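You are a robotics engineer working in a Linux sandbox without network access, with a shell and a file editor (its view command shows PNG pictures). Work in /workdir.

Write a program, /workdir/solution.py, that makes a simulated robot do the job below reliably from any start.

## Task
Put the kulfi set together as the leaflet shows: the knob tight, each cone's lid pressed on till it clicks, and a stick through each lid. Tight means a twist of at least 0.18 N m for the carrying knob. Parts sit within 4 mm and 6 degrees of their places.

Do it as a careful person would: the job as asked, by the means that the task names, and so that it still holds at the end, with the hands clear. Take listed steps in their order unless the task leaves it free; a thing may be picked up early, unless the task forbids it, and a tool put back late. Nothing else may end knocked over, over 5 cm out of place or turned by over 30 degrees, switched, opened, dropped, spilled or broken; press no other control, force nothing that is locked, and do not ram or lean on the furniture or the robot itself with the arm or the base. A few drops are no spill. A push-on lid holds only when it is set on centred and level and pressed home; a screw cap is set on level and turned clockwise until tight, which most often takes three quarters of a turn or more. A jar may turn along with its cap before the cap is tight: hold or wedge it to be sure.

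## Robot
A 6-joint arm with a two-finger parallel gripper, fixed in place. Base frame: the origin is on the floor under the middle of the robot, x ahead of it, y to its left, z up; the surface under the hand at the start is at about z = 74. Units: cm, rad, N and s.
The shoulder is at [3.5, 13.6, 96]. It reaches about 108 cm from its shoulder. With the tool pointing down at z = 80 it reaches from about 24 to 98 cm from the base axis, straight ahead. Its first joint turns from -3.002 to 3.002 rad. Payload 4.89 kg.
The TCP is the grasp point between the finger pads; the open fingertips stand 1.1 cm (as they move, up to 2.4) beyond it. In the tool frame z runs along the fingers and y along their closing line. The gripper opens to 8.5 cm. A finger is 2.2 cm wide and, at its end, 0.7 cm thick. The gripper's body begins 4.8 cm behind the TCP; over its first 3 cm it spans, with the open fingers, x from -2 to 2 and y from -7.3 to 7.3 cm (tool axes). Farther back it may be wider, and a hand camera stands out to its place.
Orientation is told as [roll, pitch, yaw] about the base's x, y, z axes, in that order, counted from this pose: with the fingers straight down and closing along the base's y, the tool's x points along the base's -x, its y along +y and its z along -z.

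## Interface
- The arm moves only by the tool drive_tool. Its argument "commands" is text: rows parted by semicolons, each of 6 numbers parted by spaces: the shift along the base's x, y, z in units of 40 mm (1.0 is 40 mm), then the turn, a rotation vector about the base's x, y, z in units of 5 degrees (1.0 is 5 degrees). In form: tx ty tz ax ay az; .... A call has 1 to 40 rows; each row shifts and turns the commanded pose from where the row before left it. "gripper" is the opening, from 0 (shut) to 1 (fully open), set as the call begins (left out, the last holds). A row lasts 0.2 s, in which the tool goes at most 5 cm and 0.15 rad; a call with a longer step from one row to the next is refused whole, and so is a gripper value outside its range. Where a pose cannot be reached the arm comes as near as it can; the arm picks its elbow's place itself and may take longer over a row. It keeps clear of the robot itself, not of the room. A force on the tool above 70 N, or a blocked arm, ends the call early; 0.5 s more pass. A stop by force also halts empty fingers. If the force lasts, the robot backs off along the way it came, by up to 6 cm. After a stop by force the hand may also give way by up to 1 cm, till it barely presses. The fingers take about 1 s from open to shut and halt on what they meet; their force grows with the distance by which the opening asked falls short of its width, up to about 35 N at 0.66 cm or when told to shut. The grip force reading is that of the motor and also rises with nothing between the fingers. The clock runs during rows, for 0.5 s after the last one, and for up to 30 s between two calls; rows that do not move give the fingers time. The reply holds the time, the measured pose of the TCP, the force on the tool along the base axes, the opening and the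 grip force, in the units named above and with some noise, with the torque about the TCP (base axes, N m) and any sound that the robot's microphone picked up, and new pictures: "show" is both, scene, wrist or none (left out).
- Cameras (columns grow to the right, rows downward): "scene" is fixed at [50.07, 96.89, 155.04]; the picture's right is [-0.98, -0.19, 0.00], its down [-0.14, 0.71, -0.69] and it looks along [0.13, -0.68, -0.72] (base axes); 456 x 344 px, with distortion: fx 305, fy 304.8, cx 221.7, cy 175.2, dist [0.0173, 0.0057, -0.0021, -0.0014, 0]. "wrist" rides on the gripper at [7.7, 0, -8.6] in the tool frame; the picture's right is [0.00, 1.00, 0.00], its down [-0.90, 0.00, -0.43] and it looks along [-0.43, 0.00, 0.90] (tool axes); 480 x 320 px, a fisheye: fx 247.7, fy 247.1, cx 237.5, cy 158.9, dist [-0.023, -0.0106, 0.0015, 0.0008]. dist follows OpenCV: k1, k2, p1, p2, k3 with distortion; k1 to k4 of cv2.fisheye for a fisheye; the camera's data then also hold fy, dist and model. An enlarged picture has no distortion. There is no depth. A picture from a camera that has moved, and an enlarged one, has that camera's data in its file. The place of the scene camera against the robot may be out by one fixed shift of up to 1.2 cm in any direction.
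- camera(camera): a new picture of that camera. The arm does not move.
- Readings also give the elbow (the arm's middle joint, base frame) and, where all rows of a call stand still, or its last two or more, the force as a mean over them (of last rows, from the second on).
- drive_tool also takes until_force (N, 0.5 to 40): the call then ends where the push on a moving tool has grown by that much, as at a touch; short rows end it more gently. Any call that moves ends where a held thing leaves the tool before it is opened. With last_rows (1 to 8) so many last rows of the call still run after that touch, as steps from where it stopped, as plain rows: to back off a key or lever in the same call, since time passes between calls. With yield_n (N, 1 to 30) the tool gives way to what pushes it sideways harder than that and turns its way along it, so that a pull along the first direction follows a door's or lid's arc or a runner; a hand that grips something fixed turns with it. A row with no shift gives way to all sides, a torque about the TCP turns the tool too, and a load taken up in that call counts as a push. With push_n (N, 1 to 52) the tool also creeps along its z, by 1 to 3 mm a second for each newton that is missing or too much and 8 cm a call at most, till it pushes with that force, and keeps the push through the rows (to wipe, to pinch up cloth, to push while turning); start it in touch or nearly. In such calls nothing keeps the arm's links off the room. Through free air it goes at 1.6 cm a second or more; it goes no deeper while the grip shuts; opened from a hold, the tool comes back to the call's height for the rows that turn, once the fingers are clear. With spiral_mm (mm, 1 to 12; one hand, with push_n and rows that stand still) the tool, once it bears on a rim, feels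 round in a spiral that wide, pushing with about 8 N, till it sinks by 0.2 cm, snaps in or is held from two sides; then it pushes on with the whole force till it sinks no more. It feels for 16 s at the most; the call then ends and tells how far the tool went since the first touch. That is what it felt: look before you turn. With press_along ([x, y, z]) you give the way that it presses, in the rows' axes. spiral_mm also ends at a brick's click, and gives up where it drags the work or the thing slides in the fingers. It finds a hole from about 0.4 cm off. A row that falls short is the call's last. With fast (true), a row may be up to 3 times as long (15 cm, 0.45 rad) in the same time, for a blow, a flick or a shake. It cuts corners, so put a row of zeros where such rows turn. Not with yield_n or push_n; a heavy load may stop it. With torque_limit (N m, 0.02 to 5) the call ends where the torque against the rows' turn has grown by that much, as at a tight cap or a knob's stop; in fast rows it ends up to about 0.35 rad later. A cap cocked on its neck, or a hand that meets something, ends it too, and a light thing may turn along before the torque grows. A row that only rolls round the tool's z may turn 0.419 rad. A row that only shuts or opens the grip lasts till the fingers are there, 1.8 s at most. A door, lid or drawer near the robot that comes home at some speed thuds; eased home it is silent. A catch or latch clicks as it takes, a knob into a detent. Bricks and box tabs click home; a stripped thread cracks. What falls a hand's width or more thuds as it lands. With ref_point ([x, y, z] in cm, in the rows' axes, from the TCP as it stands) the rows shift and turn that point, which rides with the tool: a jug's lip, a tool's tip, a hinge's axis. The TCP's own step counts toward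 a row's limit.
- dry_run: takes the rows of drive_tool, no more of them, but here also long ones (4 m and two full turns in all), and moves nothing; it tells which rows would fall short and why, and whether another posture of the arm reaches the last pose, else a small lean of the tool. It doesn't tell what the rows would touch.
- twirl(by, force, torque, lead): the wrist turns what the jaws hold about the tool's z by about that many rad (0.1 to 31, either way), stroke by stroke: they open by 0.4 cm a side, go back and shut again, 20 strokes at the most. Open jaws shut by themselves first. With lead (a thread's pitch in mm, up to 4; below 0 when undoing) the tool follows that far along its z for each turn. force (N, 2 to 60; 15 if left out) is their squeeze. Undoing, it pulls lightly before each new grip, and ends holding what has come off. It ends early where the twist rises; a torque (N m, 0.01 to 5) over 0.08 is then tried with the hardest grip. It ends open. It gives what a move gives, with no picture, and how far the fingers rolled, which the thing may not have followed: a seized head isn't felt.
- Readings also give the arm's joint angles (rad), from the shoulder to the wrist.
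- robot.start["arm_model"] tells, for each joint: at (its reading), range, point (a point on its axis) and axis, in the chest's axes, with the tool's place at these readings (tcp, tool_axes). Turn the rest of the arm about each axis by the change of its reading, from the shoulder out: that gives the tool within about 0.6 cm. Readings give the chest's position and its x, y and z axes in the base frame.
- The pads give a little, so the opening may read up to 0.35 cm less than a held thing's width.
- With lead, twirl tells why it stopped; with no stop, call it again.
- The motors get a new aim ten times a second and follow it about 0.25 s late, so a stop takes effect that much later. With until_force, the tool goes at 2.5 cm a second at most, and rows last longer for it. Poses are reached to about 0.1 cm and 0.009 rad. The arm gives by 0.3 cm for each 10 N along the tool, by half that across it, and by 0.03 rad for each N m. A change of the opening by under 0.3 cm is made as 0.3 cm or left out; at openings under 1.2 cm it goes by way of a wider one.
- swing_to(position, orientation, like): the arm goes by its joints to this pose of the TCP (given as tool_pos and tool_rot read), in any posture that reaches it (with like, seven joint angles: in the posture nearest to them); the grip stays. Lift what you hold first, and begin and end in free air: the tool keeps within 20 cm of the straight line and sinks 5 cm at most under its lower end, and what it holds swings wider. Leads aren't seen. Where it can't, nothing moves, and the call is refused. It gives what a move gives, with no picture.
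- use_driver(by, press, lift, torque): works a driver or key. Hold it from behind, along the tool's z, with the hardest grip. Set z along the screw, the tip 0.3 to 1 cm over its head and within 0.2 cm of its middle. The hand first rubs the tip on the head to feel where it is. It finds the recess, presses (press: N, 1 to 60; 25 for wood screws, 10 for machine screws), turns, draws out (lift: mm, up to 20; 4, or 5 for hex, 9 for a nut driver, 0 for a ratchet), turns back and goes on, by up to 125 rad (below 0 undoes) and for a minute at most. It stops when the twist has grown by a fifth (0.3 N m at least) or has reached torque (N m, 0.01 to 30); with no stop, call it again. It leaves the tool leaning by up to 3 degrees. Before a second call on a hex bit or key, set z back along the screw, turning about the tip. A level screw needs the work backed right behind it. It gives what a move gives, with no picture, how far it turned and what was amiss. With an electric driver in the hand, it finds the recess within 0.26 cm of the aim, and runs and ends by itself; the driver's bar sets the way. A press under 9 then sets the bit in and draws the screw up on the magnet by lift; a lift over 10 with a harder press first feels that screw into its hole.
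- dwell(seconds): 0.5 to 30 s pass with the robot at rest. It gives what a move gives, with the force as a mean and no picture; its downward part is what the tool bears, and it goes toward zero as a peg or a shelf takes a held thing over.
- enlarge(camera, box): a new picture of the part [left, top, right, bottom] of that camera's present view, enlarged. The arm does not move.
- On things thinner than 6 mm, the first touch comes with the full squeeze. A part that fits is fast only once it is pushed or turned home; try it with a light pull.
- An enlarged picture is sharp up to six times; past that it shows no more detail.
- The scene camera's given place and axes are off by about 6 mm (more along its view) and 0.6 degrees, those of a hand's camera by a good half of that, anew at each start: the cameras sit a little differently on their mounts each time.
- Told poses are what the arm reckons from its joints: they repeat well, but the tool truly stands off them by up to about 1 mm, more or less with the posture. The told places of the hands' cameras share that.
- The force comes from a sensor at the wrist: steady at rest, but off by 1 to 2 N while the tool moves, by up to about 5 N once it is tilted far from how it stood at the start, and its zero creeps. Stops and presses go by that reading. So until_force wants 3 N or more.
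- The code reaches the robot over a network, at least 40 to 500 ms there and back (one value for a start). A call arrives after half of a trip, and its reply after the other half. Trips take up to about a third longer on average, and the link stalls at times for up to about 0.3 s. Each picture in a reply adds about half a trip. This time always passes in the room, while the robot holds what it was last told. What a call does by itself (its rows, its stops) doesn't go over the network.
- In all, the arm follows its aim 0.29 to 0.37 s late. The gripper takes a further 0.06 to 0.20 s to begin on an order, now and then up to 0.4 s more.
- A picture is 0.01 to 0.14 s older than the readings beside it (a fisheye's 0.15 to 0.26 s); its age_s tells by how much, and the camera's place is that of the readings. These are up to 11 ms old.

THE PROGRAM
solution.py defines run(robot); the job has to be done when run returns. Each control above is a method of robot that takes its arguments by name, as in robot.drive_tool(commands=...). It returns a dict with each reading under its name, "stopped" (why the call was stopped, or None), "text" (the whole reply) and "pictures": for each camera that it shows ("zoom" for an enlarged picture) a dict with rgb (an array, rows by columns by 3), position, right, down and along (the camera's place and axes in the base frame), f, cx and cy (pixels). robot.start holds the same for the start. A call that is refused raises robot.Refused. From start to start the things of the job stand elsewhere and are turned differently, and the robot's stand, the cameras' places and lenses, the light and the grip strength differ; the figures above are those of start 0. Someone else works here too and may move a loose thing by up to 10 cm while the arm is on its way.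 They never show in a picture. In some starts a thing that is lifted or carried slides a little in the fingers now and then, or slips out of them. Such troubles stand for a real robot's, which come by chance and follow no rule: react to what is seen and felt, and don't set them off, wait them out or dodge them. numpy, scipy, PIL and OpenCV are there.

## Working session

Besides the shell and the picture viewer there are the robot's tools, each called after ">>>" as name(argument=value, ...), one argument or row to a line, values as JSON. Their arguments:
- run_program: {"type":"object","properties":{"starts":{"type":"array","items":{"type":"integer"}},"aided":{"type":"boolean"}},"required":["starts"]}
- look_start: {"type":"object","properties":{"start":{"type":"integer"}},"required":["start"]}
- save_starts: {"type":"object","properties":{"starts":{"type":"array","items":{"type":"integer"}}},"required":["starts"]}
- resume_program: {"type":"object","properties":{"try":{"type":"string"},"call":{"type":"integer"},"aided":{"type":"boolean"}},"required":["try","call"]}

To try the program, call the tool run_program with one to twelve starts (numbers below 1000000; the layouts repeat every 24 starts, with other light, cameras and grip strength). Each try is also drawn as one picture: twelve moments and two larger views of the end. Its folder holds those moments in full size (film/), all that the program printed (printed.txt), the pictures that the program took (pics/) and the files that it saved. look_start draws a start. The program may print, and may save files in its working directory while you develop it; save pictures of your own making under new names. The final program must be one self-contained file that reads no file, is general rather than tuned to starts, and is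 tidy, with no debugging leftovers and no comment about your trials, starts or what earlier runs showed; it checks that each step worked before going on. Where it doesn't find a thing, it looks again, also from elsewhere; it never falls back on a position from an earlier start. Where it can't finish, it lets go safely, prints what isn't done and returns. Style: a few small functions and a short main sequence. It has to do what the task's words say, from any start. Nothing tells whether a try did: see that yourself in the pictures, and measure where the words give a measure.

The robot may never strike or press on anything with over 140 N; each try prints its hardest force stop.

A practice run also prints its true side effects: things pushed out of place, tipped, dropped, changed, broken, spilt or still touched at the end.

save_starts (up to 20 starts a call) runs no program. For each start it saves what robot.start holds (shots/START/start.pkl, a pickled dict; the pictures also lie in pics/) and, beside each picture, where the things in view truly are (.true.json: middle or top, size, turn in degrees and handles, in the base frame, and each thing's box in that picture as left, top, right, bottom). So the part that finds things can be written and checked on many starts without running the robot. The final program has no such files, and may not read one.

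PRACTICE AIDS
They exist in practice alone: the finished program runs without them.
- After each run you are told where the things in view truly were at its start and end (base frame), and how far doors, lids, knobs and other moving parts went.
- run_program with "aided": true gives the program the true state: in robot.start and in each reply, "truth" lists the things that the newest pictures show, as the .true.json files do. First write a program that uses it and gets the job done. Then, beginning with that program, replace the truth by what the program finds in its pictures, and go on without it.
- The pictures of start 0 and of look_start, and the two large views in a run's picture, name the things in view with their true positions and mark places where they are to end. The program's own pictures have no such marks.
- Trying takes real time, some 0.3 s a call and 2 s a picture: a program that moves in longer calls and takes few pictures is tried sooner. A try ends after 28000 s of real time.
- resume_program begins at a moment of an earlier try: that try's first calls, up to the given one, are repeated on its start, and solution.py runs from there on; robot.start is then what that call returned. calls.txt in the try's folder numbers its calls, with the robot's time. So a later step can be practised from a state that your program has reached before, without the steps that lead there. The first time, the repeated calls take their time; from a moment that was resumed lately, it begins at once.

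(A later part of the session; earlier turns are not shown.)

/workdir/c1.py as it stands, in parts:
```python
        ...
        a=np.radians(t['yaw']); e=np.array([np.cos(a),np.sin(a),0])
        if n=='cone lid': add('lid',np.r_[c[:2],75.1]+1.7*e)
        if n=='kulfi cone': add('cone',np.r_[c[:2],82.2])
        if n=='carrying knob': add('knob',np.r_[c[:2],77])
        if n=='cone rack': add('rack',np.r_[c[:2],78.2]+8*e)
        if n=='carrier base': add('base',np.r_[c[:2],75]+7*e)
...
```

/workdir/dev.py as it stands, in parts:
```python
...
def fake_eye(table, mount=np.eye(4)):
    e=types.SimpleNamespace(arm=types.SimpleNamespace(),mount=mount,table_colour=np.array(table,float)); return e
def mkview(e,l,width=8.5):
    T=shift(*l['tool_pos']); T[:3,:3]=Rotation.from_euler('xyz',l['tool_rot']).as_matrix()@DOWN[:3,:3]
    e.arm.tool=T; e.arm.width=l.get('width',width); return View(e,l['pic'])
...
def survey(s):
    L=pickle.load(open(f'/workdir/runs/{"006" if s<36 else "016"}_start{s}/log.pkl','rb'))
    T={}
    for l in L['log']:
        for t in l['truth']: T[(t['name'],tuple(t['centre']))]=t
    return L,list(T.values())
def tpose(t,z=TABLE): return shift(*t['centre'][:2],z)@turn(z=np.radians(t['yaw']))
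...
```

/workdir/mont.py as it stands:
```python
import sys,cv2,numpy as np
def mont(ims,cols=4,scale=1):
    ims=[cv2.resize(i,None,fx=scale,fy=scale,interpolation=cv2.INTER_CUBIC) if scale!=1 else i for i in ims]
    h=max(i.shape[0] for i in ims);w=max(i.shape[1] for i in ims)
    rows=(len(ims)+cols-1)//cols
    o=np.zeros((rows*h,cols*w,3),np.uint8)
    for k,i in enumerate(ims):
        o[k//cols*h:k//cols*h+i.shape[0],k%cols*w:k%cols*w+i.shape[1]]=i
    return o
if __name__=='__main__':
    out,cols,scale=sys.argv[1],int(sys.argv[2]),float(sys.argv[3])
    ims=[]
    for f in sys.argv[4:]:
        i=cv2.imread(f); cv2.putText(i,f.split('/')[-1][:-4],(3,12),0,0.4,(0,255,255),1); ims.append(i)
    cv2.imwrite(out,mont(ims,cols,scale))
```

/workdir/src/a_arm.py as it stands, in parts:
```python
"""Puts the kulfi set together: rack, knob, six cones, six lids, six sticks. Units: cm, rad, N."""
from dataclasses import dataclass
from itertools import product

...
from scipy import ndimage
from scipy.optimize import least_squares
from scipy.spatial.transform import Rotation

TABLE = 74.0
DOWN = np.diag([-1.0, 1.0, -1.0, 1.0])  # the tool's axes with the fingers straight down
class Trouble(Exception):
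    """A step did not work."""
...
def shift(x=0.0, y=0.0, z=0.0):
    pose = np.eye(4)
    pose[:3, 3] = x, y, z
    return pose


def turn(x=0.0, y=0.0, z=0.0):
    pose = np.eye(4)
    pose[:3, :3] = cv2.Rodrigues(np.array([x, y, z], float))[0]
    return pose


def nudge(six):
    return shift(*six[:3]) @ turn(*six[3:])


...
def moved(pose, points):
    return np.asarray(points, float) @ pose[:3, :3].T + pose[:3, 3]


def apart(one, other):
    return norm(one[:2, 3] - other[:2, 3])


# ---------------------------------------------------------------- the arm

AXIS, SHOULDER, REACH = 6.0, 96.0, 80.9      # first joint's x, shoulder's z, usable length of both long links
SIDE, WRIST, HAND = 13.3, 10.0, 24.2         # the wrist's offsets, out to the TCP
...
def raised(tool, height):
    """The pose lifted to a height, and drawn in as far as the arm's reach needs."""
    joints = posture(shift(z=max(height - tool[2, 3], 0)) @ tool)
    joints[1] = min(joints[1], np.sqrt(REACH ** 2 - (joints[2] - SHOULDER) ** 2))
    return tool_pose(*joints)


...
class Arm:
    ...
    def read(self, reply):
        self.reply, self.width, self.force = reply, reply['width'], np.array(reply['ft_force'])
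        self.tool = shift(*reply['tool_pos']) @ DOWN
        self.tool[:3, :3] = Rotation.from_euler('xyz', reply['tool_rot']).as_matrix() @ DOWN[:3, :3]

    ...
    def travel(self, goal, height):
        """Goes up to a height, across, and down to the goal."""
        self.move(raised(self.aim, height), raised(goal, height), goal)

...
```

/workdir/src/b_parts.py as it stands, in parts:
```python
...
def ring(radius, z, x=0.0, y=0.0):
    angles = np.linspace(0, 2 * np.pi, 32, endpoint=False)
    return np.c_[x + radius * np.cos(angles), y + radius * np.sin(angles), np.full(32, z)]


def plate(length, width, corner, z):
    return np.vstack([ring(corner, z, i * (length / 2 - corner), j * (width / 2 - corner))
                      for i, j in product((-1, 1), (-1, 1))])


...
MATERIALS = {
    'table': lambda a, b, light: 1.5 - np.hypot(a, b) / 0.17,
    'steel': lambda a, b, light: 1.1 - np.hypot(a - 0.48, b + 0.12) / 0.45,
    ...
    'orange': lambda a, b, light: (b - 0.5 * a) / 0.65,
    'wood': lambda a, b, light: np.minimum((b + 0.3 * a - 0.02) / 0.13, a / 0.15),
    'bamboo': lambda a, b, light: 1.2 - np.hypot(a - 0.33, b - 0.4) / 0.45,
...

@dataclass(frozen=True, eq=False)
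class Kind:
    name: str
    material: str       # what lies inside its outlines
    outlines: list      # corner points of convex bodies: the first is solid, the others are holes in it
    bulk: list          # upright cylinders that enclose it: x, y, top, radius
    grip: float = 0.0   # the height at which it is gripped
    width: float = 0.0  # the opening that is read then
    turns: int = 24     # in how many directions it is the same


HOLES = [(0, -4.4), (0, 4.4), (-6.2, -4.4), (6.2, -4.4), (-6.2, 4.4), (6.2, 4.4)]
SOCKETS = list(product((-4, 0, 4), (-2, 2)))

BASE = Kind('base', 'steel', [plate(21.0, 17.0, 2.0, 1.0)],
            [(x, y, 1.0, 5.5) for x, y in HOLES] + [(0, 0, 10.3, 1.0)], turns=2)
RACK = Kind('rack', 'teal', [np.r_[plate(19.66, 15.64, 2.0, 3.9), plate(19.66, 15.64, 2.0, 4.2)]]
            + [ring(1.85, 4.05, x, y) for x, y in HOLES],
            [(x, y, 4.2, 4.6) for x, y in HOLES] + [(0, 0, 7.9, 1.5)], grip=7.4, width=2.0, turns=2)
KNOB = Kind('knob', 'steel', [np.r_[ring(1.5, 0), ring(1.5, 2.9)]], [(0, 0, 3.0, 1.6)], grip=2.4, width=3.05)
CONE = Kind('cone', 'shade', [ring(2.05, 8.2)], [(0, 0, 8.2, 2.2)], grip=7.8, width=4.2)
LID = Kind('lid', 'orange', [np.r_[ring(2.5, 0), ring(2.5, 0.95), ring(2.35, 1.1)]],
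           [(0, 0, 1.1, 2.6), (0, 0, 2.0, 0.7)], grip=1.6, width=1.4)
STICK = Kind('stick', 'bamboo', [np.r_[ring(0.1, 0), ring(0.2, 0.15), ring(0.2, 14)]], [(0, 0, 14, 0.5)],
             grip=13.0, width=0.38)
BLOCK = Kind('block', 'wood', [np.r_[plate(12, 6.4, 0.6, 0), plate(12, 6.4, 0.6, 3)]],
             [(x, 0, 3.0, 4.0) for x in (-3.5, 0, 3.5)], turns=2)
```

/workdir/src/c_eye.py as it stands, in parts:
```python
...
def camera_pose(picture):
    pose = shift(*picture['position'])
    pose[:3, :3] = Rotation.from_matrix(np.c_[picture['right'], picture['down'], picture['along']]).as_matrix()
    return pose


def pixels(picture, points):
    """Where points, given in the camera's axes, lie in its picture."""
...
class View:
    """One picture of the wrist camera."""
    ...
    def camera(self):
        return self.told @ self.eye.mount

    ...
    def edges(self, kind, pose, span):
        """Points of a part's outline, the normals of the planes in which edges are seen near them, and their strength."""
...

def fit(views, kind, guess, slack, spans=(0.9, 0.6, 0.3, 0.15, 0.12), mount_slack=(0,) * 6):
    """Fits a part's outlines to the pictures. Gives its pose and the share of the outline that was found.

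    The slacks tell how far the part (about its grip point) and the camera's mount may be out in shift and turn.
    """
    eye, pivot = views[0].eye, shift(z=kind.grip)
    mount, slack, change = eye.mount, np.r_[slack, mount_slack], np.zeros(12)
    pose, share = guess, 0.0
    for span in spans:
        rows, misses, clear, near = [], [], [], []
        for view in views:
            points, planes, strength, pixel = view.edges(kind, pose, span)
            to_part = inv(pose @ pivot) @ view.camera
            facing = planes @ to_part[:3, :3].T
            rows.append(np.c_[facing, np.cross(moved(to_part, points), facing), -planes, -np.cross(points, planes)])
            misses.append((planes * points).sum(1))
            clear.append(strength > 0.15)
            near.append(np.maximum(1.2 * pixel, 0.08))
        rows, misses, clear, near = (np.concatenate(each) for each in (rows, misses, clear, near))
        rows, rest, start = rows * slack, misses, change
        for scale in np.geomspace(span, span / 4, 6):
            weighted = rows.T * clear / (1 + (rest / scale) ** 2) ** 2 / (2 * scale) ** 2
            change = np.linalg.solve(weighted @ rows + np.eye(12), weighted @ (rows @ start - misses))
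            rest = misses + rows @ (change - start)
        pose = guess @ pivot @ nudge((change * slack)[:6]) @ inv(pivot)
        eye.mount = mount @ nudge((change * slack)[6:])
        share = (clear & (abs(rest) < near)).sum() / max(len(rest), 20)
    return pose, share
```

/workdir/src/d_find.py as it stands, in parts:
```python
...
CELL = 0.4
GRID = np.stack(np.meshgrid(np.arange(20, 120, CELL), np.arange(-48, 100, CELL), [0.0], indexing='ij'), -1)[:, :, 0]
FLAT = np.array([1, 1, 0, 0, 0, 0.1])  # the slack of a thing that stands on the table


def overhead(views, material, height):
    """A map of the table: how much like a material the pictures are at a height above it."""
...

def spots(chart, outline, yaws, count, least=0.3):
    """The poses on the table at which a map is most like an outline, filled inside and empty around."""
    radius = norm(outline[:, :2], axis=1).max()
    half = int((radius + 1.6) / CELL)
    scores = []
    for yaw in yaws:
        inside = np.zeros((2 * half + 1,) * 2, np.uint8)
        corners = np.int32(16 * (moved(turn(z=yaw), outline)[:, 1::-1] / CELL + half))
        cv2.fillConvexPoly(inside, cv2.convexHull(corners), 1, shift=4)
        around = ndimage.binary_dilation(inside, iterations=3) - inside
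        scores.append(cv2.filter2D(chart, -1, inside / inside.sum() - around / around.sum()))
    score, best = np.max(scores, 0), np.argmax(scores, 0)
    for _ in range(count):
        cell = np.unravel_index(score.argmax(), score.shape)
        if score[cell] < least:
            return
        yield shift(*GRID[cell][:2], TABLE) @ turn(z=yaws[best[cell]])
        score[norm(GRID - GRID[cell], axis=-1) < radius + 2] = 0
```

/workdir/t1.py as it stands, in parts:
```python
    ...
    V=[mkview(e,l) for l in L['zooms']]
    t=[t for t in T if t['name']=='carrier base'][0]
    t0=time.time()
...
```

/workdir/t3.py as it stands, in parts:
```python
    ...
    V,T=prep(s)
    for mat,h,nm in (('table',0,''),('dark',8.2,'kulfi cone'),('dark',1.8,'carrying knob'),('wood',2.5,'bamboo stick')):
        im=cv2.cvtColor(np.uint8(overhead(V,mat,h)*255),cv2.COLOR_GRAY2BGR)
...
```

View /workdir/v/a.png

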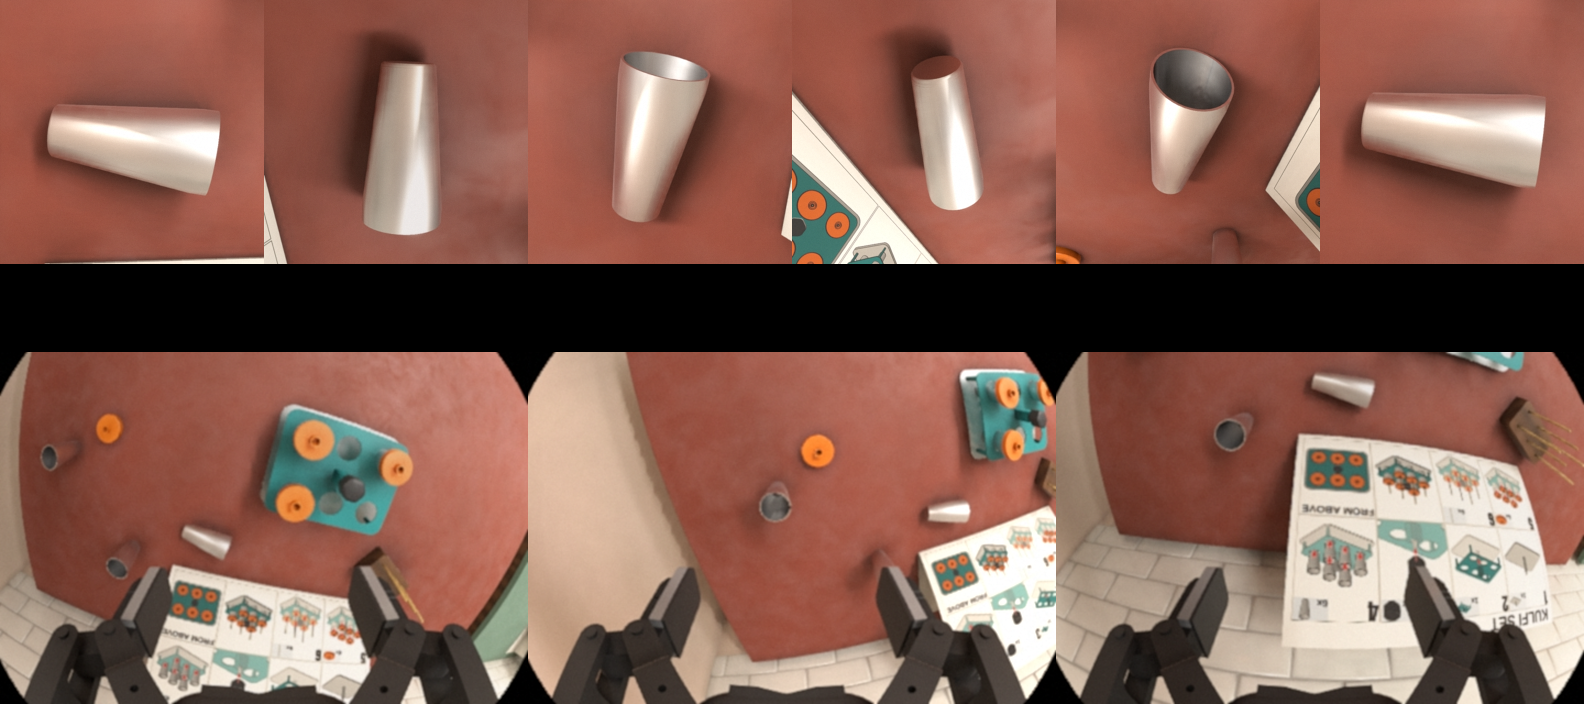

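```bash
cd /workdir && python3 - <<'E'
import re
s=open('src/a_arm.py').read()
s=s.replace("from scipy.optimize import least_squares\n","").replace("from dataclasses import dataclass\n","from dataclasses import dataclass, replace\n")
s=s.replace('''def apart(one, other):
    return norm(one[:2, 3] - other[:2, 3])
''','''def apart(one, other):
    return norm(one[:2, 3] - other[:2, 3])


def upright(pose):
    return pose[2, 2] > 0.97
''')
open('src/a_arm.py','w').write(s)
s=open('src/b_parts.py').read()
s=s[:s.index('@dataclass(frozen')]
s=s.replace("""1.5 - np.hypot(a, b) / 0.17""","""1.7 - np.hypot(a, b) / 0.2""").replace("""np.minimum((b + 0.3 * a - 0.02) / 0.13, a / 0.15)""","""np.minimum((b + 0.3 * a - 0.02) / 0.13, 2 - abs(a - 0.3) / 0.15)""")
s=re.sub(r"    'paper'.*\n","",s)
s+='''@dataclass(frozen=True, eq=False)
class Kind:
    name: str
    material: str         # what lies inside its outlines
    outlines: list        # corner points of convex bodies: the first is solid, the others are holes in it
    bulk: list            # upright cylinders that enclose it: x, y, top, radius
    turns: int = 24       # in how many directions it is the same
    grip: float = 0.0     # the height on its axis where it is gripped
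    pad: float = 0.0      # how far beyond the TCP that point is to lie
    floor: float = 0.15   # the height that the fingertips stay above
    width: float = 0.0    # how wide it is there
    opening: float = 0.0  # how far the fingers open for it


HOLES = [(0, -4.4), (0, 4.4), (-6.2, -4.4), (6.2, -4.4), (-6.2, 4.4), (6.2, 4.4)]
SOCKETS = list(product((-4, 0, 4), (-2, 2)))

BASE = Kind('base', 'steel', [plate(21.0, 17.0, 2.0, 1.0)],
            [(x, y, 1.0, 5.5) for x, y in HOLES] + [(0, 0, 10.3, 1.0)], turns=2)
BLOCK = Kind('block', 'wood', [np.r_[plate(12, 6.4, 0.6, 0), plate(12, 6.4, 0.6, 3)]],
             [(x, 0, 3.0, 4.0) for x in (-3.5, 0, 3.5)], turns=2)
RACK = Kind('rack', 'teal', [np.r_[plate(19.66, 15.64, 2.0, 3.9), plate(19.66, 15.64, 2.0, 4.2)]]
            + [ring(1.85, 4.05, x, y) for x, y in HOLES], [(x, y, 4.2, 4.6) for x, y in HOLES] + [(0, 0, 7.9, 1.3)],
            turns=2, grip=6.6, pad=0.8, width=2.25, opening=5.5)
KNOB = Kind('knob', 'steel', [np.r_[ring(1.5, 0), ring(1.5, 2.9)]], [(0, 0, 3.0, 1.6)],
            grip=2.1, pad=1.2, width=3.0, opening=5.0)
CONE = Kind('cone', 'shade', [ring(2.05, 8.2)], [(0, 0, 8.2, 2.2)], grip=8.0, pad=0.0, width=4.2, opening=6.0)
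LID = Kind('lid', 'orange', [np.r_[ring(2.5, 0), ring(2.5, 0.95), ring(2.35, 1.1)]],
           [(0, 0, 1.1, 2.6), (0, 0, 2.0, 0.7)], grip=1.6, pad=2.0, floor=1.2, width=1.4, opening=3.0)
STICK = Kind('stick', 'bamboo', [np.r_[ring(0.1, 0), ring(0.2, 0.15), ring(0.2, 14)]], [(0, 0, 14, 0.5)],
             grip=12.7, pad=0.5, width=0.4, opening=2.2)
CONE_SIDE = replace(CONE, material='steel', outlines=[np.r_[ring(1.2, 0), ring(2.0, 8.2)]])
CONE_LYING = shift(-4.1, 0, 1.35) @ turn(y=np.radians(84.4))

# Where each part's foot belongs, from the foot of the base.
SEATS = {RACK: [shift(z=1.0)], KNOB: [shift(z=8.9)], CONE: [shift(x, y, 1.0) for x, y in HOLES],
         LID: [shift(x, y, 8.4) for x, y in HOLES], STICK: [shift(x, y, 1.4) for x, y in HOLES]}


@dataclass(eq=False)
class Thing:
    kind: Kind
    pose: np.ndarray

    def cylinders(self):
        """Upright cylinders that enclose it as it stands or lies: x, y, top, radius."""
        lean = norm(self.pose[:2, 2])
        return [(*moved(self.pose, (x, y, z)) + (0, 0, radius * lean), radius) for x, y, top, radius in self.kind.bulk
                for z in ([top] if upright(self.pose) else np.linspace(0, top, 9))]
'''
open('src/b_parts.py','w').write(s)
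s=open('src/c_eye.py').read()
s=s[:s.index('def fit(')]+'''def fit(views, kind, guess, slack, axes=np.eye(4), mount_slack=(0,) * 6, spans=(0.9, 0.6, 0.3, 0.15, 0.12)):
    """Fits a part's outlines to the pictures. Gives its pose and the share of the outlines that was found.

    The slacks tell how far the part (about its grip point, along the axes given) and the camera's mount
    may be out in shift and turn. A last unknown takes up the blur, which makes all edges seem a little wider.
    """
    eye, frame = views[0].eye, axes.copy()
    frame[:3, 3] = moved(guess, (0, 0, kind.grip))
    mount, slack, change, pose = eye.mount, np.r_[slack, mount_slack, 0.015], np.zeros(13), guess
    for span in spans:
        rows, misses, clear, near = [], [], [], []
        for view in views:
            points, planes, strength, pixel = view.edges(kind, pose, span)
            to_frame = inv(frame @ nudge((change * slack)[:6])) @ view.camera
            facing = planes @ to_frame[:3, :3].T
            rows.append(np.c_[facing, np.cross(moved(to_frame, points), facing),
                              -planes, -np.cross(points, planes), np.ones(len(points))])
            misses.append((planes * points).sum(1) + change[12] * slack[12])
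            clear.append(strength > 0.12)
            near.append(np.maximum(1.2 * pixel, 0.09))
        rows, misses, clear, near = (np.concatenate(each) for each in (rows, misses, clear, near))
        rows, rest, start = rows * slack, misses, change
        for scale in np.geomspace(span, span / 3, 6):
            weighted = rows.T * clear / (1 + (rest / scale) ** 2) ** 2 / scale ** 2
            change = np.linalg.solve(weighted @ rows + np.eye(13), weighted @ (rows @ start - misses))
            rest = misses + rows @ (change - start)
        pose = frame @ nudge((change * slack)[:6]) @ inv(frame) @ guess
        eye.mount = mount @ nudge((change * slack)[6:12])
    return pose, (clear & (abs(rest) < near)).sum() / max(len(rest), 20)


FLAT = (1, 1, 0, 0, 0, 0.1)                    # the slack of a thing that rests on the table
FREE = (0.5, 0.5, 0.3, 0.04, 0.04, 0.03)       # of one that may also stand high or lean
IN_HAND = (0.5, 0.08, 0.4, 0.02, 0.12, 0.02)   # of one between the fingers, in the tool's axes


class Eye:
    """The wrist camera."""

    def __init__(self, arm):
        self.arm, self.mount, self.table_colour = arm, np.eye(4), None
        self.lens = arm.robot.start['pictures']['wrist']
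        self.on_tool = inv(arm.tool) @ camera_pose(self.lens)

    def wide(self):
        return View(self, self.arm.robot.camera(camera='wrist')['pictures']['wrist'])

    def zoom(self, kind, pose):
        """An enlarged picture of the place where a part is expected."""
        points = moved(inv(self.arm.tool @ self.on_tool) @ pose, kind.outlines[0])
        corners = np.c_[pixels(self.lens, points)]
        margin = 1.5 * self.lens['f'] / norm(points, axis=1).min()
        size = self.lens['rgb'].shape[1::-1]
        box = np.clip([corners.min(0) - margin, corners.max(0) + margin], 0, size).astype(int)
        if min(box[1] - box[0]) < 20:
            raise Trouble(f'the {kind.name} is out of sight')
        return View(self, self.arm.robot.enlarge(camera='wrist', box=box.ravel().tolist())['pictures']['zoom'])

    def measure(self, kind, guess, slack, axes=np.eye(4), least=0.45):
        """Looks closely at a part and gives its pose."""
        view = self.zoom(kind, guess)
        pose, share = max((fit([view], kind, guess, slack, axes, spans=spans)
                           for spans in ((0.3, 0.2, 0.12), (1.2, 0.8, 0.5, 0.3, 0.2, 0.12))), key=lambda result: result[1])
        if share < least:
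            raise Trouble(f'the {kind.name} is not where it was expected')
        return pose

    def calibrate(self, base):
        """Looks at the base from all round to learn how the camera sits on the hand. Gives the base's pose."""
        x, y = base[:2, 3]
        views = []
        for spin, height, side in ((0, 32, -9), (0, 32, 9), (1.6, 24, 0), (0, 20, 0), (-1.6, 24, 0), (-2.5, 30, 0)):
            goal = shift(x, y, TABLE) @ turn(z=np.arctan2(y, x - AXIS) + spin) @ shift(1, side) @ DOWN
            self.arm.travel(raised(goal, TABLE + height), TABLE + 20)
            views.append(self.zoom(BASE, base))
        base, share = fit(views, BASE, base, FLAT, mount_slack=(0.5,) * 3 + (0.01,) * 3, spans=(1.5, 1, 0.6, 0.3, 0.15, 0.12))
        if share < 0.8:
            self.mount = np.eye(4)
            raise Trouble('the pictures of the base do not agree')
        return base
'''
open('src/c_eye.py','w').write(s)
s=open('src/d_find.py').read()
s=s.replace("FLAT = np.array([1, 1, 0, 0, 0, 0.1])  # the slack of a thing that stands on the table\n",'''# Where the table is looked over from: distance, bearing and outward lean of the hand.
LOOKOUTS = [(36, -0.35, 0), (36, 0.3, 0), (40, 0.95, 0), (60, 0.8, 0), (60, 0.28, 0), (60, -0.25, 0),
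            (80, -0.25, 0.17), (80, 0.1, 0.17), (80, 0.45, 0.17), (80, 0.8, 0.17)]
''')
s=s[:s.index('def spots(')]+'''def spots(chart, outline, yaws, allowed, least):
    """The poses on the table, best first, at which a map is filled inside an outline and empty around it."""
    radius = norm(outline[:, :2], axis=1).max()
    half = int((radius + 1.6) / CELL)
    scores = []
    for yaw in yaws:
        inside = np.zeros((2 * half + 1,) * 2, np.uint8)
        corners = np.int32(16 * (moved(turn(z=yaw), outline)[:, 1::-1] / CELL + half))
        cv2.fillConvexPoly(inside, cv2.convexHull(corners), 1, shift=4)
        around = ndimage.binary_dilation(inside, iterations=3) - inside
        scores.append(cv2.filter2D(chart, -1, inside / inside.sum() - around / around.sum()))
    score, best = np.max(scores, 0) * allowed, np.argmax(scores, 0)
    while score.max() > least:
        cell = np.unravel_index(score.argmax(), score.shape)
        yield shift(*GRID[cell][:2], TABLE) @ turn(z=yaws[best[cell]]), score[cell]
        score[norm(GRID - GRID[cell], axis=-1) < radius + 2] = 0


def covered(things, margin):
    """The cells of the map that lie under some things."""
    cells = np.zeros(GRID.shape[:2], bool)
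    for x, y, _, radius in (cylinder for thing in things for cylinder in thing.cylinders()):
        cells |= np.hypot(GRID[..., 0] - x, GRID[..., 1] - y) < radius + margin
    return cells


class Survey:
    """Pictures of the whole table and what they show."""

    def __init__(self, views):
        self.views = views
        self.bare = overhead(views, 'table', 0)
        labels, _ = ndimage.label(ndimage.binary_fill_holes(ndimage.binary_closing(self.bare > 0.25, iterations=8)))
        self.top = labels == np.bincount(labels[labels > 0]).argmax()

    def beyond(self):
        """Cylinders that stand for the leaflet and the walls: whatever ends the table top is taken to rise steeply."""
        rise = 2.0 * CELL * np.cumsum(~self.top & (GRID[..., 0] > 45), 0)
        near = ~self.top & (rise > 0) & (ndimage.distance_transform_edt(~self.top) * CELL < 16)
        return np.c_[GRID[..., :2][::6, ::6][near[::6, ::6]], TABLE + rise[::6, ::6][near[::6, ::6]],
                     np.full(near[::6, ::6].sum(), 1.0)]

    def find(self, kind, material, height, count, others=(), rest=np.eye(4), least=0.4):
        """The parts of one kind that rest in one way on the table, away from some other things."""
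        yaws = np.arange(0, 2 * np.pi, 0.13)[:49 if not upright(rest) else 25 if kind.turns == 2 else 1]
        allowed = ~covered(others, 0.5) & (self.top | (kind.turns == 2))
        chart = overhead(self.views, material, height)
        found = spots(chart, moved(rest, kind.outlines[0]), yaws, allowed, least)
        look = replace(kind, material=material)
        return [fit(self.views, look, pose @ rest, FLAT)[0] for (pose, _), _ in zip(found, range(count))]
'''
open('src/d_find.py','w').write(s)
E
cat > t2.py <<'E'
from dev import *
names={'base':'carrier base','rack':'cone rack','knob':'carrying knob','cone':'kulfi cone','lid':'cone lid'}
def prep(s):
    L,T=survey(s)
    e=fake_eye(np.median(L['log'][0]['pic']['rgb'][40:190,120:360].reshape(-1,3),0))
    V=[mkview(e,l) for l in L['log']]
    t=[t for t in T if t['name']=='carrier base'][0]
    Z=[mkview(e,l) for l in L.get('zooms',[])] or V
    fit(Z,BASE,tpose(t),(1,1,0,0,0,.1),mount_slack=(.5,.5,.5,.01,.01,.01),spans=(1.5,1,.6,.3,.15,.12))
    return V,T
if __name__=='__main__':
  for s in map(int,sys.argv[1:]):
    V,T=prep(s); t0=time.time(); out=f'{s} '; S=Survey(V); others=[]
    st=np.mean([t['centre'] for t in T if t['name']=='bamboo stick'],0)
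    for kind,mat,h,n,rest in ((BASE,'steel',1,1,None),(RACK,'teal',4,1,None),(BLOCK,'wood',2.5,1,None),(LID,'orange',1,6,None),(CONE,'dark',8.2,6,None),(KNOB,'dark',1.8,1,None),(CONE_SIDE,'steel',2.3,0,CONE_LYING)):
        rest=np.eye(4) if rest is None else rest
        yaws = np.arange(0, 2 * np.pi, 0.13)[:49 if not upright(rest) else 25 if kind.turns == 2 else 1]
        allowed = ~covered(others, 0.5) & (S.top | (kind.turns == 2))
        sp=list(spots(overhead(V,mat,h),moved(rest,kind.outlines[0]),yaws,allowed,.15))
        P=S.find(kind,mat,h,n,others,rest,.3); others+=[Thing(kind,p) for p in P]
        C=[t['centre'] for t in T if t['name']==names[kind.name]] if kind is not BLOCK else [st]
        d=max([min([norm(np.array(c[:2])-p[:2,3]) for c in C]+[99]) for p in P]+[0]) if kind is not LID else 0
        sc=[x[1] for x in sp]+[0]*9
        out+=f'{kind.name} {sc[n-1]:.2f}/{sc[n]:.2f} d{d:.1f} | '
    print(out,round(time.time()-t0,1))
E
python3 t2.py $(seq 24 47)
```

```text
24 base 0.85/0.34 d1.1 | rack 0.71/0.20 d1.0 | block 0.48/0.36 d1.3 | lid 0.61/0.00 d0.0 | cone 0.77/0.36 d1.4 | knob 0.68/0.32 d1.1 | cone 0.00/0.47 d0.0 |  4.5
25 base 0.74/0.60 d0.1 | rack 0.73/0.19 d0.1 | block 0.53/0.48 d0.3 | lid 0.61/0.15 d0.0 | cone 0.74/0.36 d0.2 | knob 0.71/0.29 d0.3 | cone 0.00/0.51 d0.0 |  4.8
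26 base 0.81/0.51 d0.8 | rack 0.72/0.19 d0.7 | block 0.57/0.55 d0.7 | lid 0.59/0.18 d0.0 | cone 0.34/0.32 d59.3 | knob 0.68/0.31 d0.5 | cone 0.00/0.54 d0.0 |  4.3
27 base 0.80/0.64 d0.0 | rack 0.69/0.32 d0.2 | block 0.53/0.52 d36.1 | lid 0.46/0.00 d0.0 | cone 0.73/0.30 d0.3 | knob 0.68/0.32 d0.3 | cone 0.00/0.55 d0.0 |  4.4
28 base 0.83/0.44 d0.1 | rack 0.68/0.21 d0.2 | block 0.53/0.52 d46.9 | lid 0.56/0.00 d0.0 | cone 0.78/0.40 d0.3 | knob 0.73/0.33 d0.1 | cone 0.00/0.51 d0.0 |  4.8
29 base 0.84/0.58 d0.2 | rack 0.73/0.21 d0.4 | block 0.54/0.37 d0.6 | lid 0.57/0.00 d0.0 | cone 0.75/0.40 d0.3 | knob 0.74/0.33 d0.2 | cone 0.00/0.53 d0.0 |  3.8
30 base 0.77/0.41 d0.3 | rack 0.71/0.19 d0.3 | block 0.51/0.39 d0.2 | lid 0.68/0.16 d0.0 | cone 0.78/0.38 d0.4 | knob 0.65/0.25 d0.8 | cone 0.00/0.45 d0.0 |  5.1
31 base 0.86/0.50 d0.1 | rack 0.73/0.25 d0.2 | block 0.50/0.43 d0.1 | lid 0.66/0.16 d0.0 | cone 0.60/0.38 d0.2 | knob 0.70/0.28 d0.0 | cone 0.00/0.49 d0.0 |  4.0
32 base 0.82/0.49 d0.2 | rack 0.71/0.19 d0.2 | block 0.57/0.43 d0.2 | lid 0.64/0.00 d0.0 | cone 0.81/0.35 d0.2 | knob 0.67/0.28 d0.1 | cone 0.00/0.55 d0.0 |  3.9
33 base 0.86/0.34 d0.5 | rack 0.72/0.19 d0.4 | block 0.57/0.38 d0.6 | lid 0.63/0.00 d0.0 | cone 0.79/0.35 d0.6 | knob 0.71/0.29 d0.5 | cone 0.00/0.51 d0.0 |  4.1
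34 base 0.81/0.35 d0.3 | rack 0.71/0.26 d0.1 | block 0.52/0.39 d0.2 | lid 0.70/0.00 d0.0 | cone 0.82/0.34 d0.3 | knob 0.64/0.31 d0.6 | cone 0.00/0.47 d0.0 |  4.4
35 base 0.77/0.50 d0.2 | rack 0.71/0.16 d0.3 | block 0.50/0.39 d0.4 | lid 0.65/0.00 d0.0 | cone 0.35/0.34 d68.8 | knob 0.66/0.36 d0.4 | cone 0.00/0.52 d0.0 |  4.6
36 base 0.77/0.60 d0.4 | rack 0.67/0.16 d0.3 | block 0.55/0.41 d0.1 | lid 0.64/0.00 d0.0 | cone 0.74/0.39 d0.4 | knob 0.69/0.33 d0.3 | cone 0.00/0.48 d0.0 |  4.4
37 base 0.80/0.61 d0.3 | rack 0.71/0.15 d0.2 | block 0.51/0.42 d0.1 | lid 0.67/0.00 d0.0 | cone 0.36/0.35 d19.0 | knob 0.70/0.40 d0.4 | cone 0.00/0.51 d0.0 |  4.1
38 base 0.84/0.60 d0.2 | rack 0.67/0.23 d0.1 | block 0.54/0.47 d0.2 | lid 0.35/0.00 d0.0 | cone 0.69/0.34 d0.2 | knob 0.67/0.32 d0.4 | cone 0.00/0.52 d0.0 |  4.4
39 base 0.83/0.64 d0.2 | rack 0.73/0.15 d0.1 | block 0.56/0.41 d0.2 | lid 0.64/0.00 d0.0 | cone 0.79/0.30 d0.3 | knob 0.72/0.31 d0.4 | cone 0.00/0.54 d0.0 |  4.4
40 base 0.77/0.52 d0.3 | rack 0.69/0.25 d0.1 | block 0.52/0.42 d0.1 | lid 0.66/0.20 d0.0 | cone 0.62/0.32 d0.3 | knob 0.70/0.30 d0.3 | cone 0.00/0.49 d0.0 |  5.0
41 base 0.80/0.50 d0.0 | rack 0.73/0.22 d0.2 | block 0.54/0.51 d0.4 | lid 0.64/0.00 d0.0 | cone 0.57/0.40 d0.2 | knob 0.70/0.42 d0.3 | cone 0.00/0.53 d0.0 |  4.7
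42 base 0.78/0.55 d0.2 | rack 0.70/0.16 d0.2 | block 0.50/0.42 d0.3 | lid 0.65/0.00 d0.0 | cone 0.53/0.39 d0.3 | knob 0.74/0.31 d0.3 | cone 0.00/0.47 d0.0 |  5.9
43 base 0.78/0.32 d0.2 | rack 0.73/0.17 d0.2 | block 0.55/0.35 d0.3 | lid 0.64/0.00 d0.0 | cone 0.75/0.39 d0.3 | knob 0.70/0.33 d0.7 | cone 0.00/0.51 d0.0 |  4.2
44 base 0.83/0.38 d0.2 | rack 0.75/0.17 d0.2 | block 0.53/0.38 d0.1 | lid 0.62/0.00 d0.0 | cone 0.61/0.35 d0.2 | knob 0.70/0.28 d0.6 | cone 0.00/0.51 d0.0 |  4.3
45 base 0.79/0.50 d0.2 | rack 0.69/0.22 d0.2 | block 0.55/0.49 d45.2 | lid 0.65/0.16 d0.0 | cone 0.79/0.39 d0.2 | knob 0.73/0.42 d0.2 | cone 0.00/0.51 d0.0 |  4.3
46 base 0.80/0.41 d0.1 | rack 0.71/0.26 d0.0 | block 0.52/0.48 d0.4 | lid 0.00/0.00 d0.0 | cone 0.74/0.42 d0.3 | knob 0.71/0.28 d0.2 | cone 0.00/0.44 d0.0 |  5.0
47 base 0.78/0.38 d0.1 | rack 0.71/0.20 d0.0 | block 0.61/0.41 d0.4 | lid 0.46/0.00 d0.0 | cone 0.54/0.38 d0.4 | knob 0.73/0.30 d0.3 | cone 0.00/0.47 d0.0 |  6.4
```

```bash
cd /workdir && python3 - <<'E'
s=open('src/d_find.py').read()
s=s.replace("around = ndimage.binary_dilation(inside, iterations=3) - inside","around = ndimage.binary_dilation(inside, iterations=4) & ~ndimage.binary_dilation(inside)")
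s=s.replace("inside / inside.sum() - around / around.sum()","inside / inside.sum() - 2 * around / around.sum()").replace("(radius + 1.6)","(radius + 2.4)")
s=s.replace("(self.top | (kind.turns == 2))","(self.top | (kind in (BASE, RACK)))")
open('src/d_find.py','w').write(s)
s=open('t2.py').read()
s=s.replace("(S.top | (kind.turns == 2))","(S.top | (kind in (BASE,RACK)))").replace("allowed,.15","allowed,.05")
open('t2.py','w').write(s)
E
python3 t2.py $(seq 24 35) > v/o1 & python3 t2.py $(seq 36 47) > v/o2; wait; cat v/o1 v/o2
```

```text
24 base 0.86/0.12 d1.1 | rack 0.74/0.05 d1.0 | block 0.27/0.17 d0.0 | lid 0.61/0.11 d0.0 | cone 0.75/0.19 d1.4 | knob 0.71/0.19 d1.1 | cone 0.00/0.39 d0.0 |  5.6
25 base 0.70/0.37 d0.1 | rack 0.74/0.16 d0.1 | block 0.41/0.23 d0.3 | lid 0.66/0.00 d0.0 | cone 0.72/0.24 d0.2 | knob 0.74/0.23 d0.3 | cone 0.00/0.34 d0.0 |  4.1
26 base 0.79/0.28 d0.8 | rack 0.74/0.18 d0.7 | block 0.41/0.41 d0.7 | lid 0.60/0.09 d0.0 | cone 0.32/0.22 d59.3 | knob 0.68/0.19 d0.5 | cone 0.00/0.54 d0.0 |  11.3
27 base 0.73/0.46 d0.0 | rack 0.73/0.28 d0.2 | block 0.48/0.24 d0.3 | lid 0.52/0.08 d0.0 | cone 0.70/0.20 d0.3 | knob 0.73/0.16 d0.3 | cone 0.00/0.45 d0.0 |  9.0
28 base 0.80/0.19 d0.1 | rack 0.73/0.17 d0.2 | block 0.37/0.27 d0.5 | lid 0.61/0.10 d0.0 | cone 0.77/0.32 d0.3 | knob 0.75/0.21 d0.1 | cone 0.00/0.37 d0.0 |  9.7
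29 base 0.85/0.38 d0.2 | rack 0.76/0.09 d0.4 | block 0.43/0.17 d0.6 | lid 0.52/0.11 d0.0 | cone 0.76/0.21 d0.3 | knob 0.77/0.13 d0.2 | cone 0.00/0.32 d0.0 |  7.3
30 base 0.76/0.17 d0.3 | rack 0.73/0.07 d0.3 | block 0.34/0.14 d0.2 | lid 0.71/0.12 d0.0 | cone 0.77/0.19 d0.4 | knob 0.69/0.16 d0.8 | cone 0.00/0.26 d0.0 |  5.0
31 base 0.84/0.23 d0.1 | rack 0.73/0.14 d0.2 | block 0.31/0.07 d0.1 | lid 0.71/0.09 d0.0 | cone 0.62/0.28 d0.2 | knob 0.73/0.18 d0.0 | cone 0.00/0.37 d0.0 |  5.3
32 base 0.82/0.24 d0.2 | rack 0.73/0.07 d0.2 | block 0.49/0.13 d0.2 | lid 0.66/0.08 d0.0 | cone 0.79/0.22 d0.2 | knob 0.63/0.26 d0.1 | cone 0.00/0.38 d0.0 |  4.3
33 base 0.88/0.10 d0.5 | rack 0.74/0.05 d0.4 | block 0.38/0.14 d0.6 | lid 0.66/0.11 d0.0 | cone 0.81/0.19 d0.6 | knob 0.73/0.19 d0.5 | cone 0.00/0.36 d0.0 |  3.9
34 base 0.75/0.08 d0.3 | rack 0.73/0.17 d0.1 | block 0.41/0.12 d0.2 | lid 0.76/0.08 d0.0 | cone 0.83/0.33 d0.3 | knob 0.69/0.14 d0.6 | cone 0.00/0.25 d0.0 |  5.3
35 base 0.73/0.22 d0.2 | rack 0.74/0.06 d0.3 | block 0.33/0.18 d0.4 | lid 0.67/0.09 d0.0 | cone 0.22/0.15 d0.3 | knob 0.71/0.30 d0.4 | cone 0.00/0.37 d0.0 |  5.3
36 base 0.73/0.38 d0.4 | rack 0.72/0.05 d0.3 | block 0.43/0.11 d0.1 | lid 0.65/0.05 d0.0 | cone 0.73/0.25 d0.4 | knob 0.71/0.27 d0.3 | cone 0.00/0.42 d0.0 |  5.8
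37 base 0.75/0.41 d0.3 | rack 0.74/0.05 d0.2 | block 0.44/0.19 d0.1 | lid 0.72/0.06 d0.0 | cone 0.19/0.18 d0.3 | knob 0.72/0.36 d0.4 | cone 0.00/0.40 d0.0 |  6.3
38 base 0.82/0.34 d0.2 | rack 0.71/0.11 d0.1 | block 0.45/0.16 d0.2 | lid 0.27/0.06 d0.0 | cone 0.70/0.26 d0.2 | knob 0.70/0.17 d0.4 | cone 0.00/0.40 d0.0 |  9.2
39 base 0.83/0.43 d0.2 | rack 0.74/0.00 d0.1 | block 0.48/0.18 d0.2 | lid 0.66/0.07 d0.0 | cone 0.80/0.25 d0.3 | knob 0.75/0.17 d0.4 | cone 0.00/0.40 d0.0 |  9.7
40 base 0.73/0.24 d0.3 | rack 0.73/0.14 d0.1 | block 0.40/0.11 d0.1 | lid 0.69/0.10 d0.0 | cone 0.63/0.25 d0.3 | knob 0.73/0.19 d0.3 | cone 0.00/0.36 d0.0 |  9.5
41 base 0.73/0.31 d0.0 | rack 0.76/0.19 d0.2 | block 0.47/0.24 d0.4 | lid 0.65/0.09 d0.0 | cone 0.47/0.24 d0.2 | knob 0.73/0.36 d0.3 | cone 0.00/0.39 d0.0 |  7.7
42 base 0.71/0.23 d0.2 | rack 0.74/0.06 d0.2 | block 0.40/0.23 d0.3 | lid 0.70/0.07 d0.0 | cone 0.56/0.22 d0.3 | knob 0.77/0.17 d0.3 | cone 0.00/0.35 d0.0 |  5.3
43 base 0.77/0.13 d0.2 | rack 0.75/0.05 d0.2 | block 0.40/0.20 d0.3 | lid 0.67/0.10 d0.0 | cone 0.72/0.20 d0.3 | knob 0.73/0.26 d0.7 | cone 0.00/0.38 d0.0 |  4.6
44 base 0.82/0.20 d0.2 | rack 0.76/0.11 d0.2 | block 0.44/0.15 d0.1 | lid 0.65/0.09 d0.0 | cone 0.63/0.19 d0.2 | knob 0.73/0.16 d0.6 | cone 0.00/0.43 d0.0 |  4.5
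45 base 0.77/0.23 d0.2 | rack 0.72/0.19 d0.2 | block 0.30/0.30 d45.1 | lid 0.70/0.16 d0.0 | cone 0.81/0.23 d0.2 | knob 0.75/0.29 d0.2 | cone 0.00/0.29 d0.0 |  4.2
46 base 0.76/0.22 d0.1 | rack 0.75/0.16 d0.0 | block 0.40/0.19 d0.4 | lid 0.09/0.07 d0.0 | cone 0.61/0.42 d0.3 | knob 0.73/0.14 d0.2 | cone 0.00/0.24 d0.0 |  4.0
47 base 0.81/0.11 d0.1 | rack 0.73/0.00 d0.0 | block 0.48/0.16 d0.4 | lid 0.22/0.09 d0.0 | cone 0.55/0.23 d0.4 | knob 0.76/0.19 d0.3 | cone 0.00/0.37 d0.0 |  5.7
```

```bash
cd /workdir && cat > t3.py <<'E'
from t2 import *
ims=[]
for s in map(int,sys.argv[1:]):
    V,T=prep(s); S=Survey(V)
    for mat,h in (('table',0),('steel',2.3),('wood',2.5)):
        im=cv2.cvtColor(np.uint8(overhead(V,mat,h)*255),cv2.COLOR_GRAY2BGR)
        im[S.top&~ndimage.binary_erosion(S.top)]=(0,0,255)
        ims.append(im)
cv2.imwrite('v/a.png',mont(ims,3,1.2))
E
python3 t3.py 26 45 24
```

```text
(no output)
```

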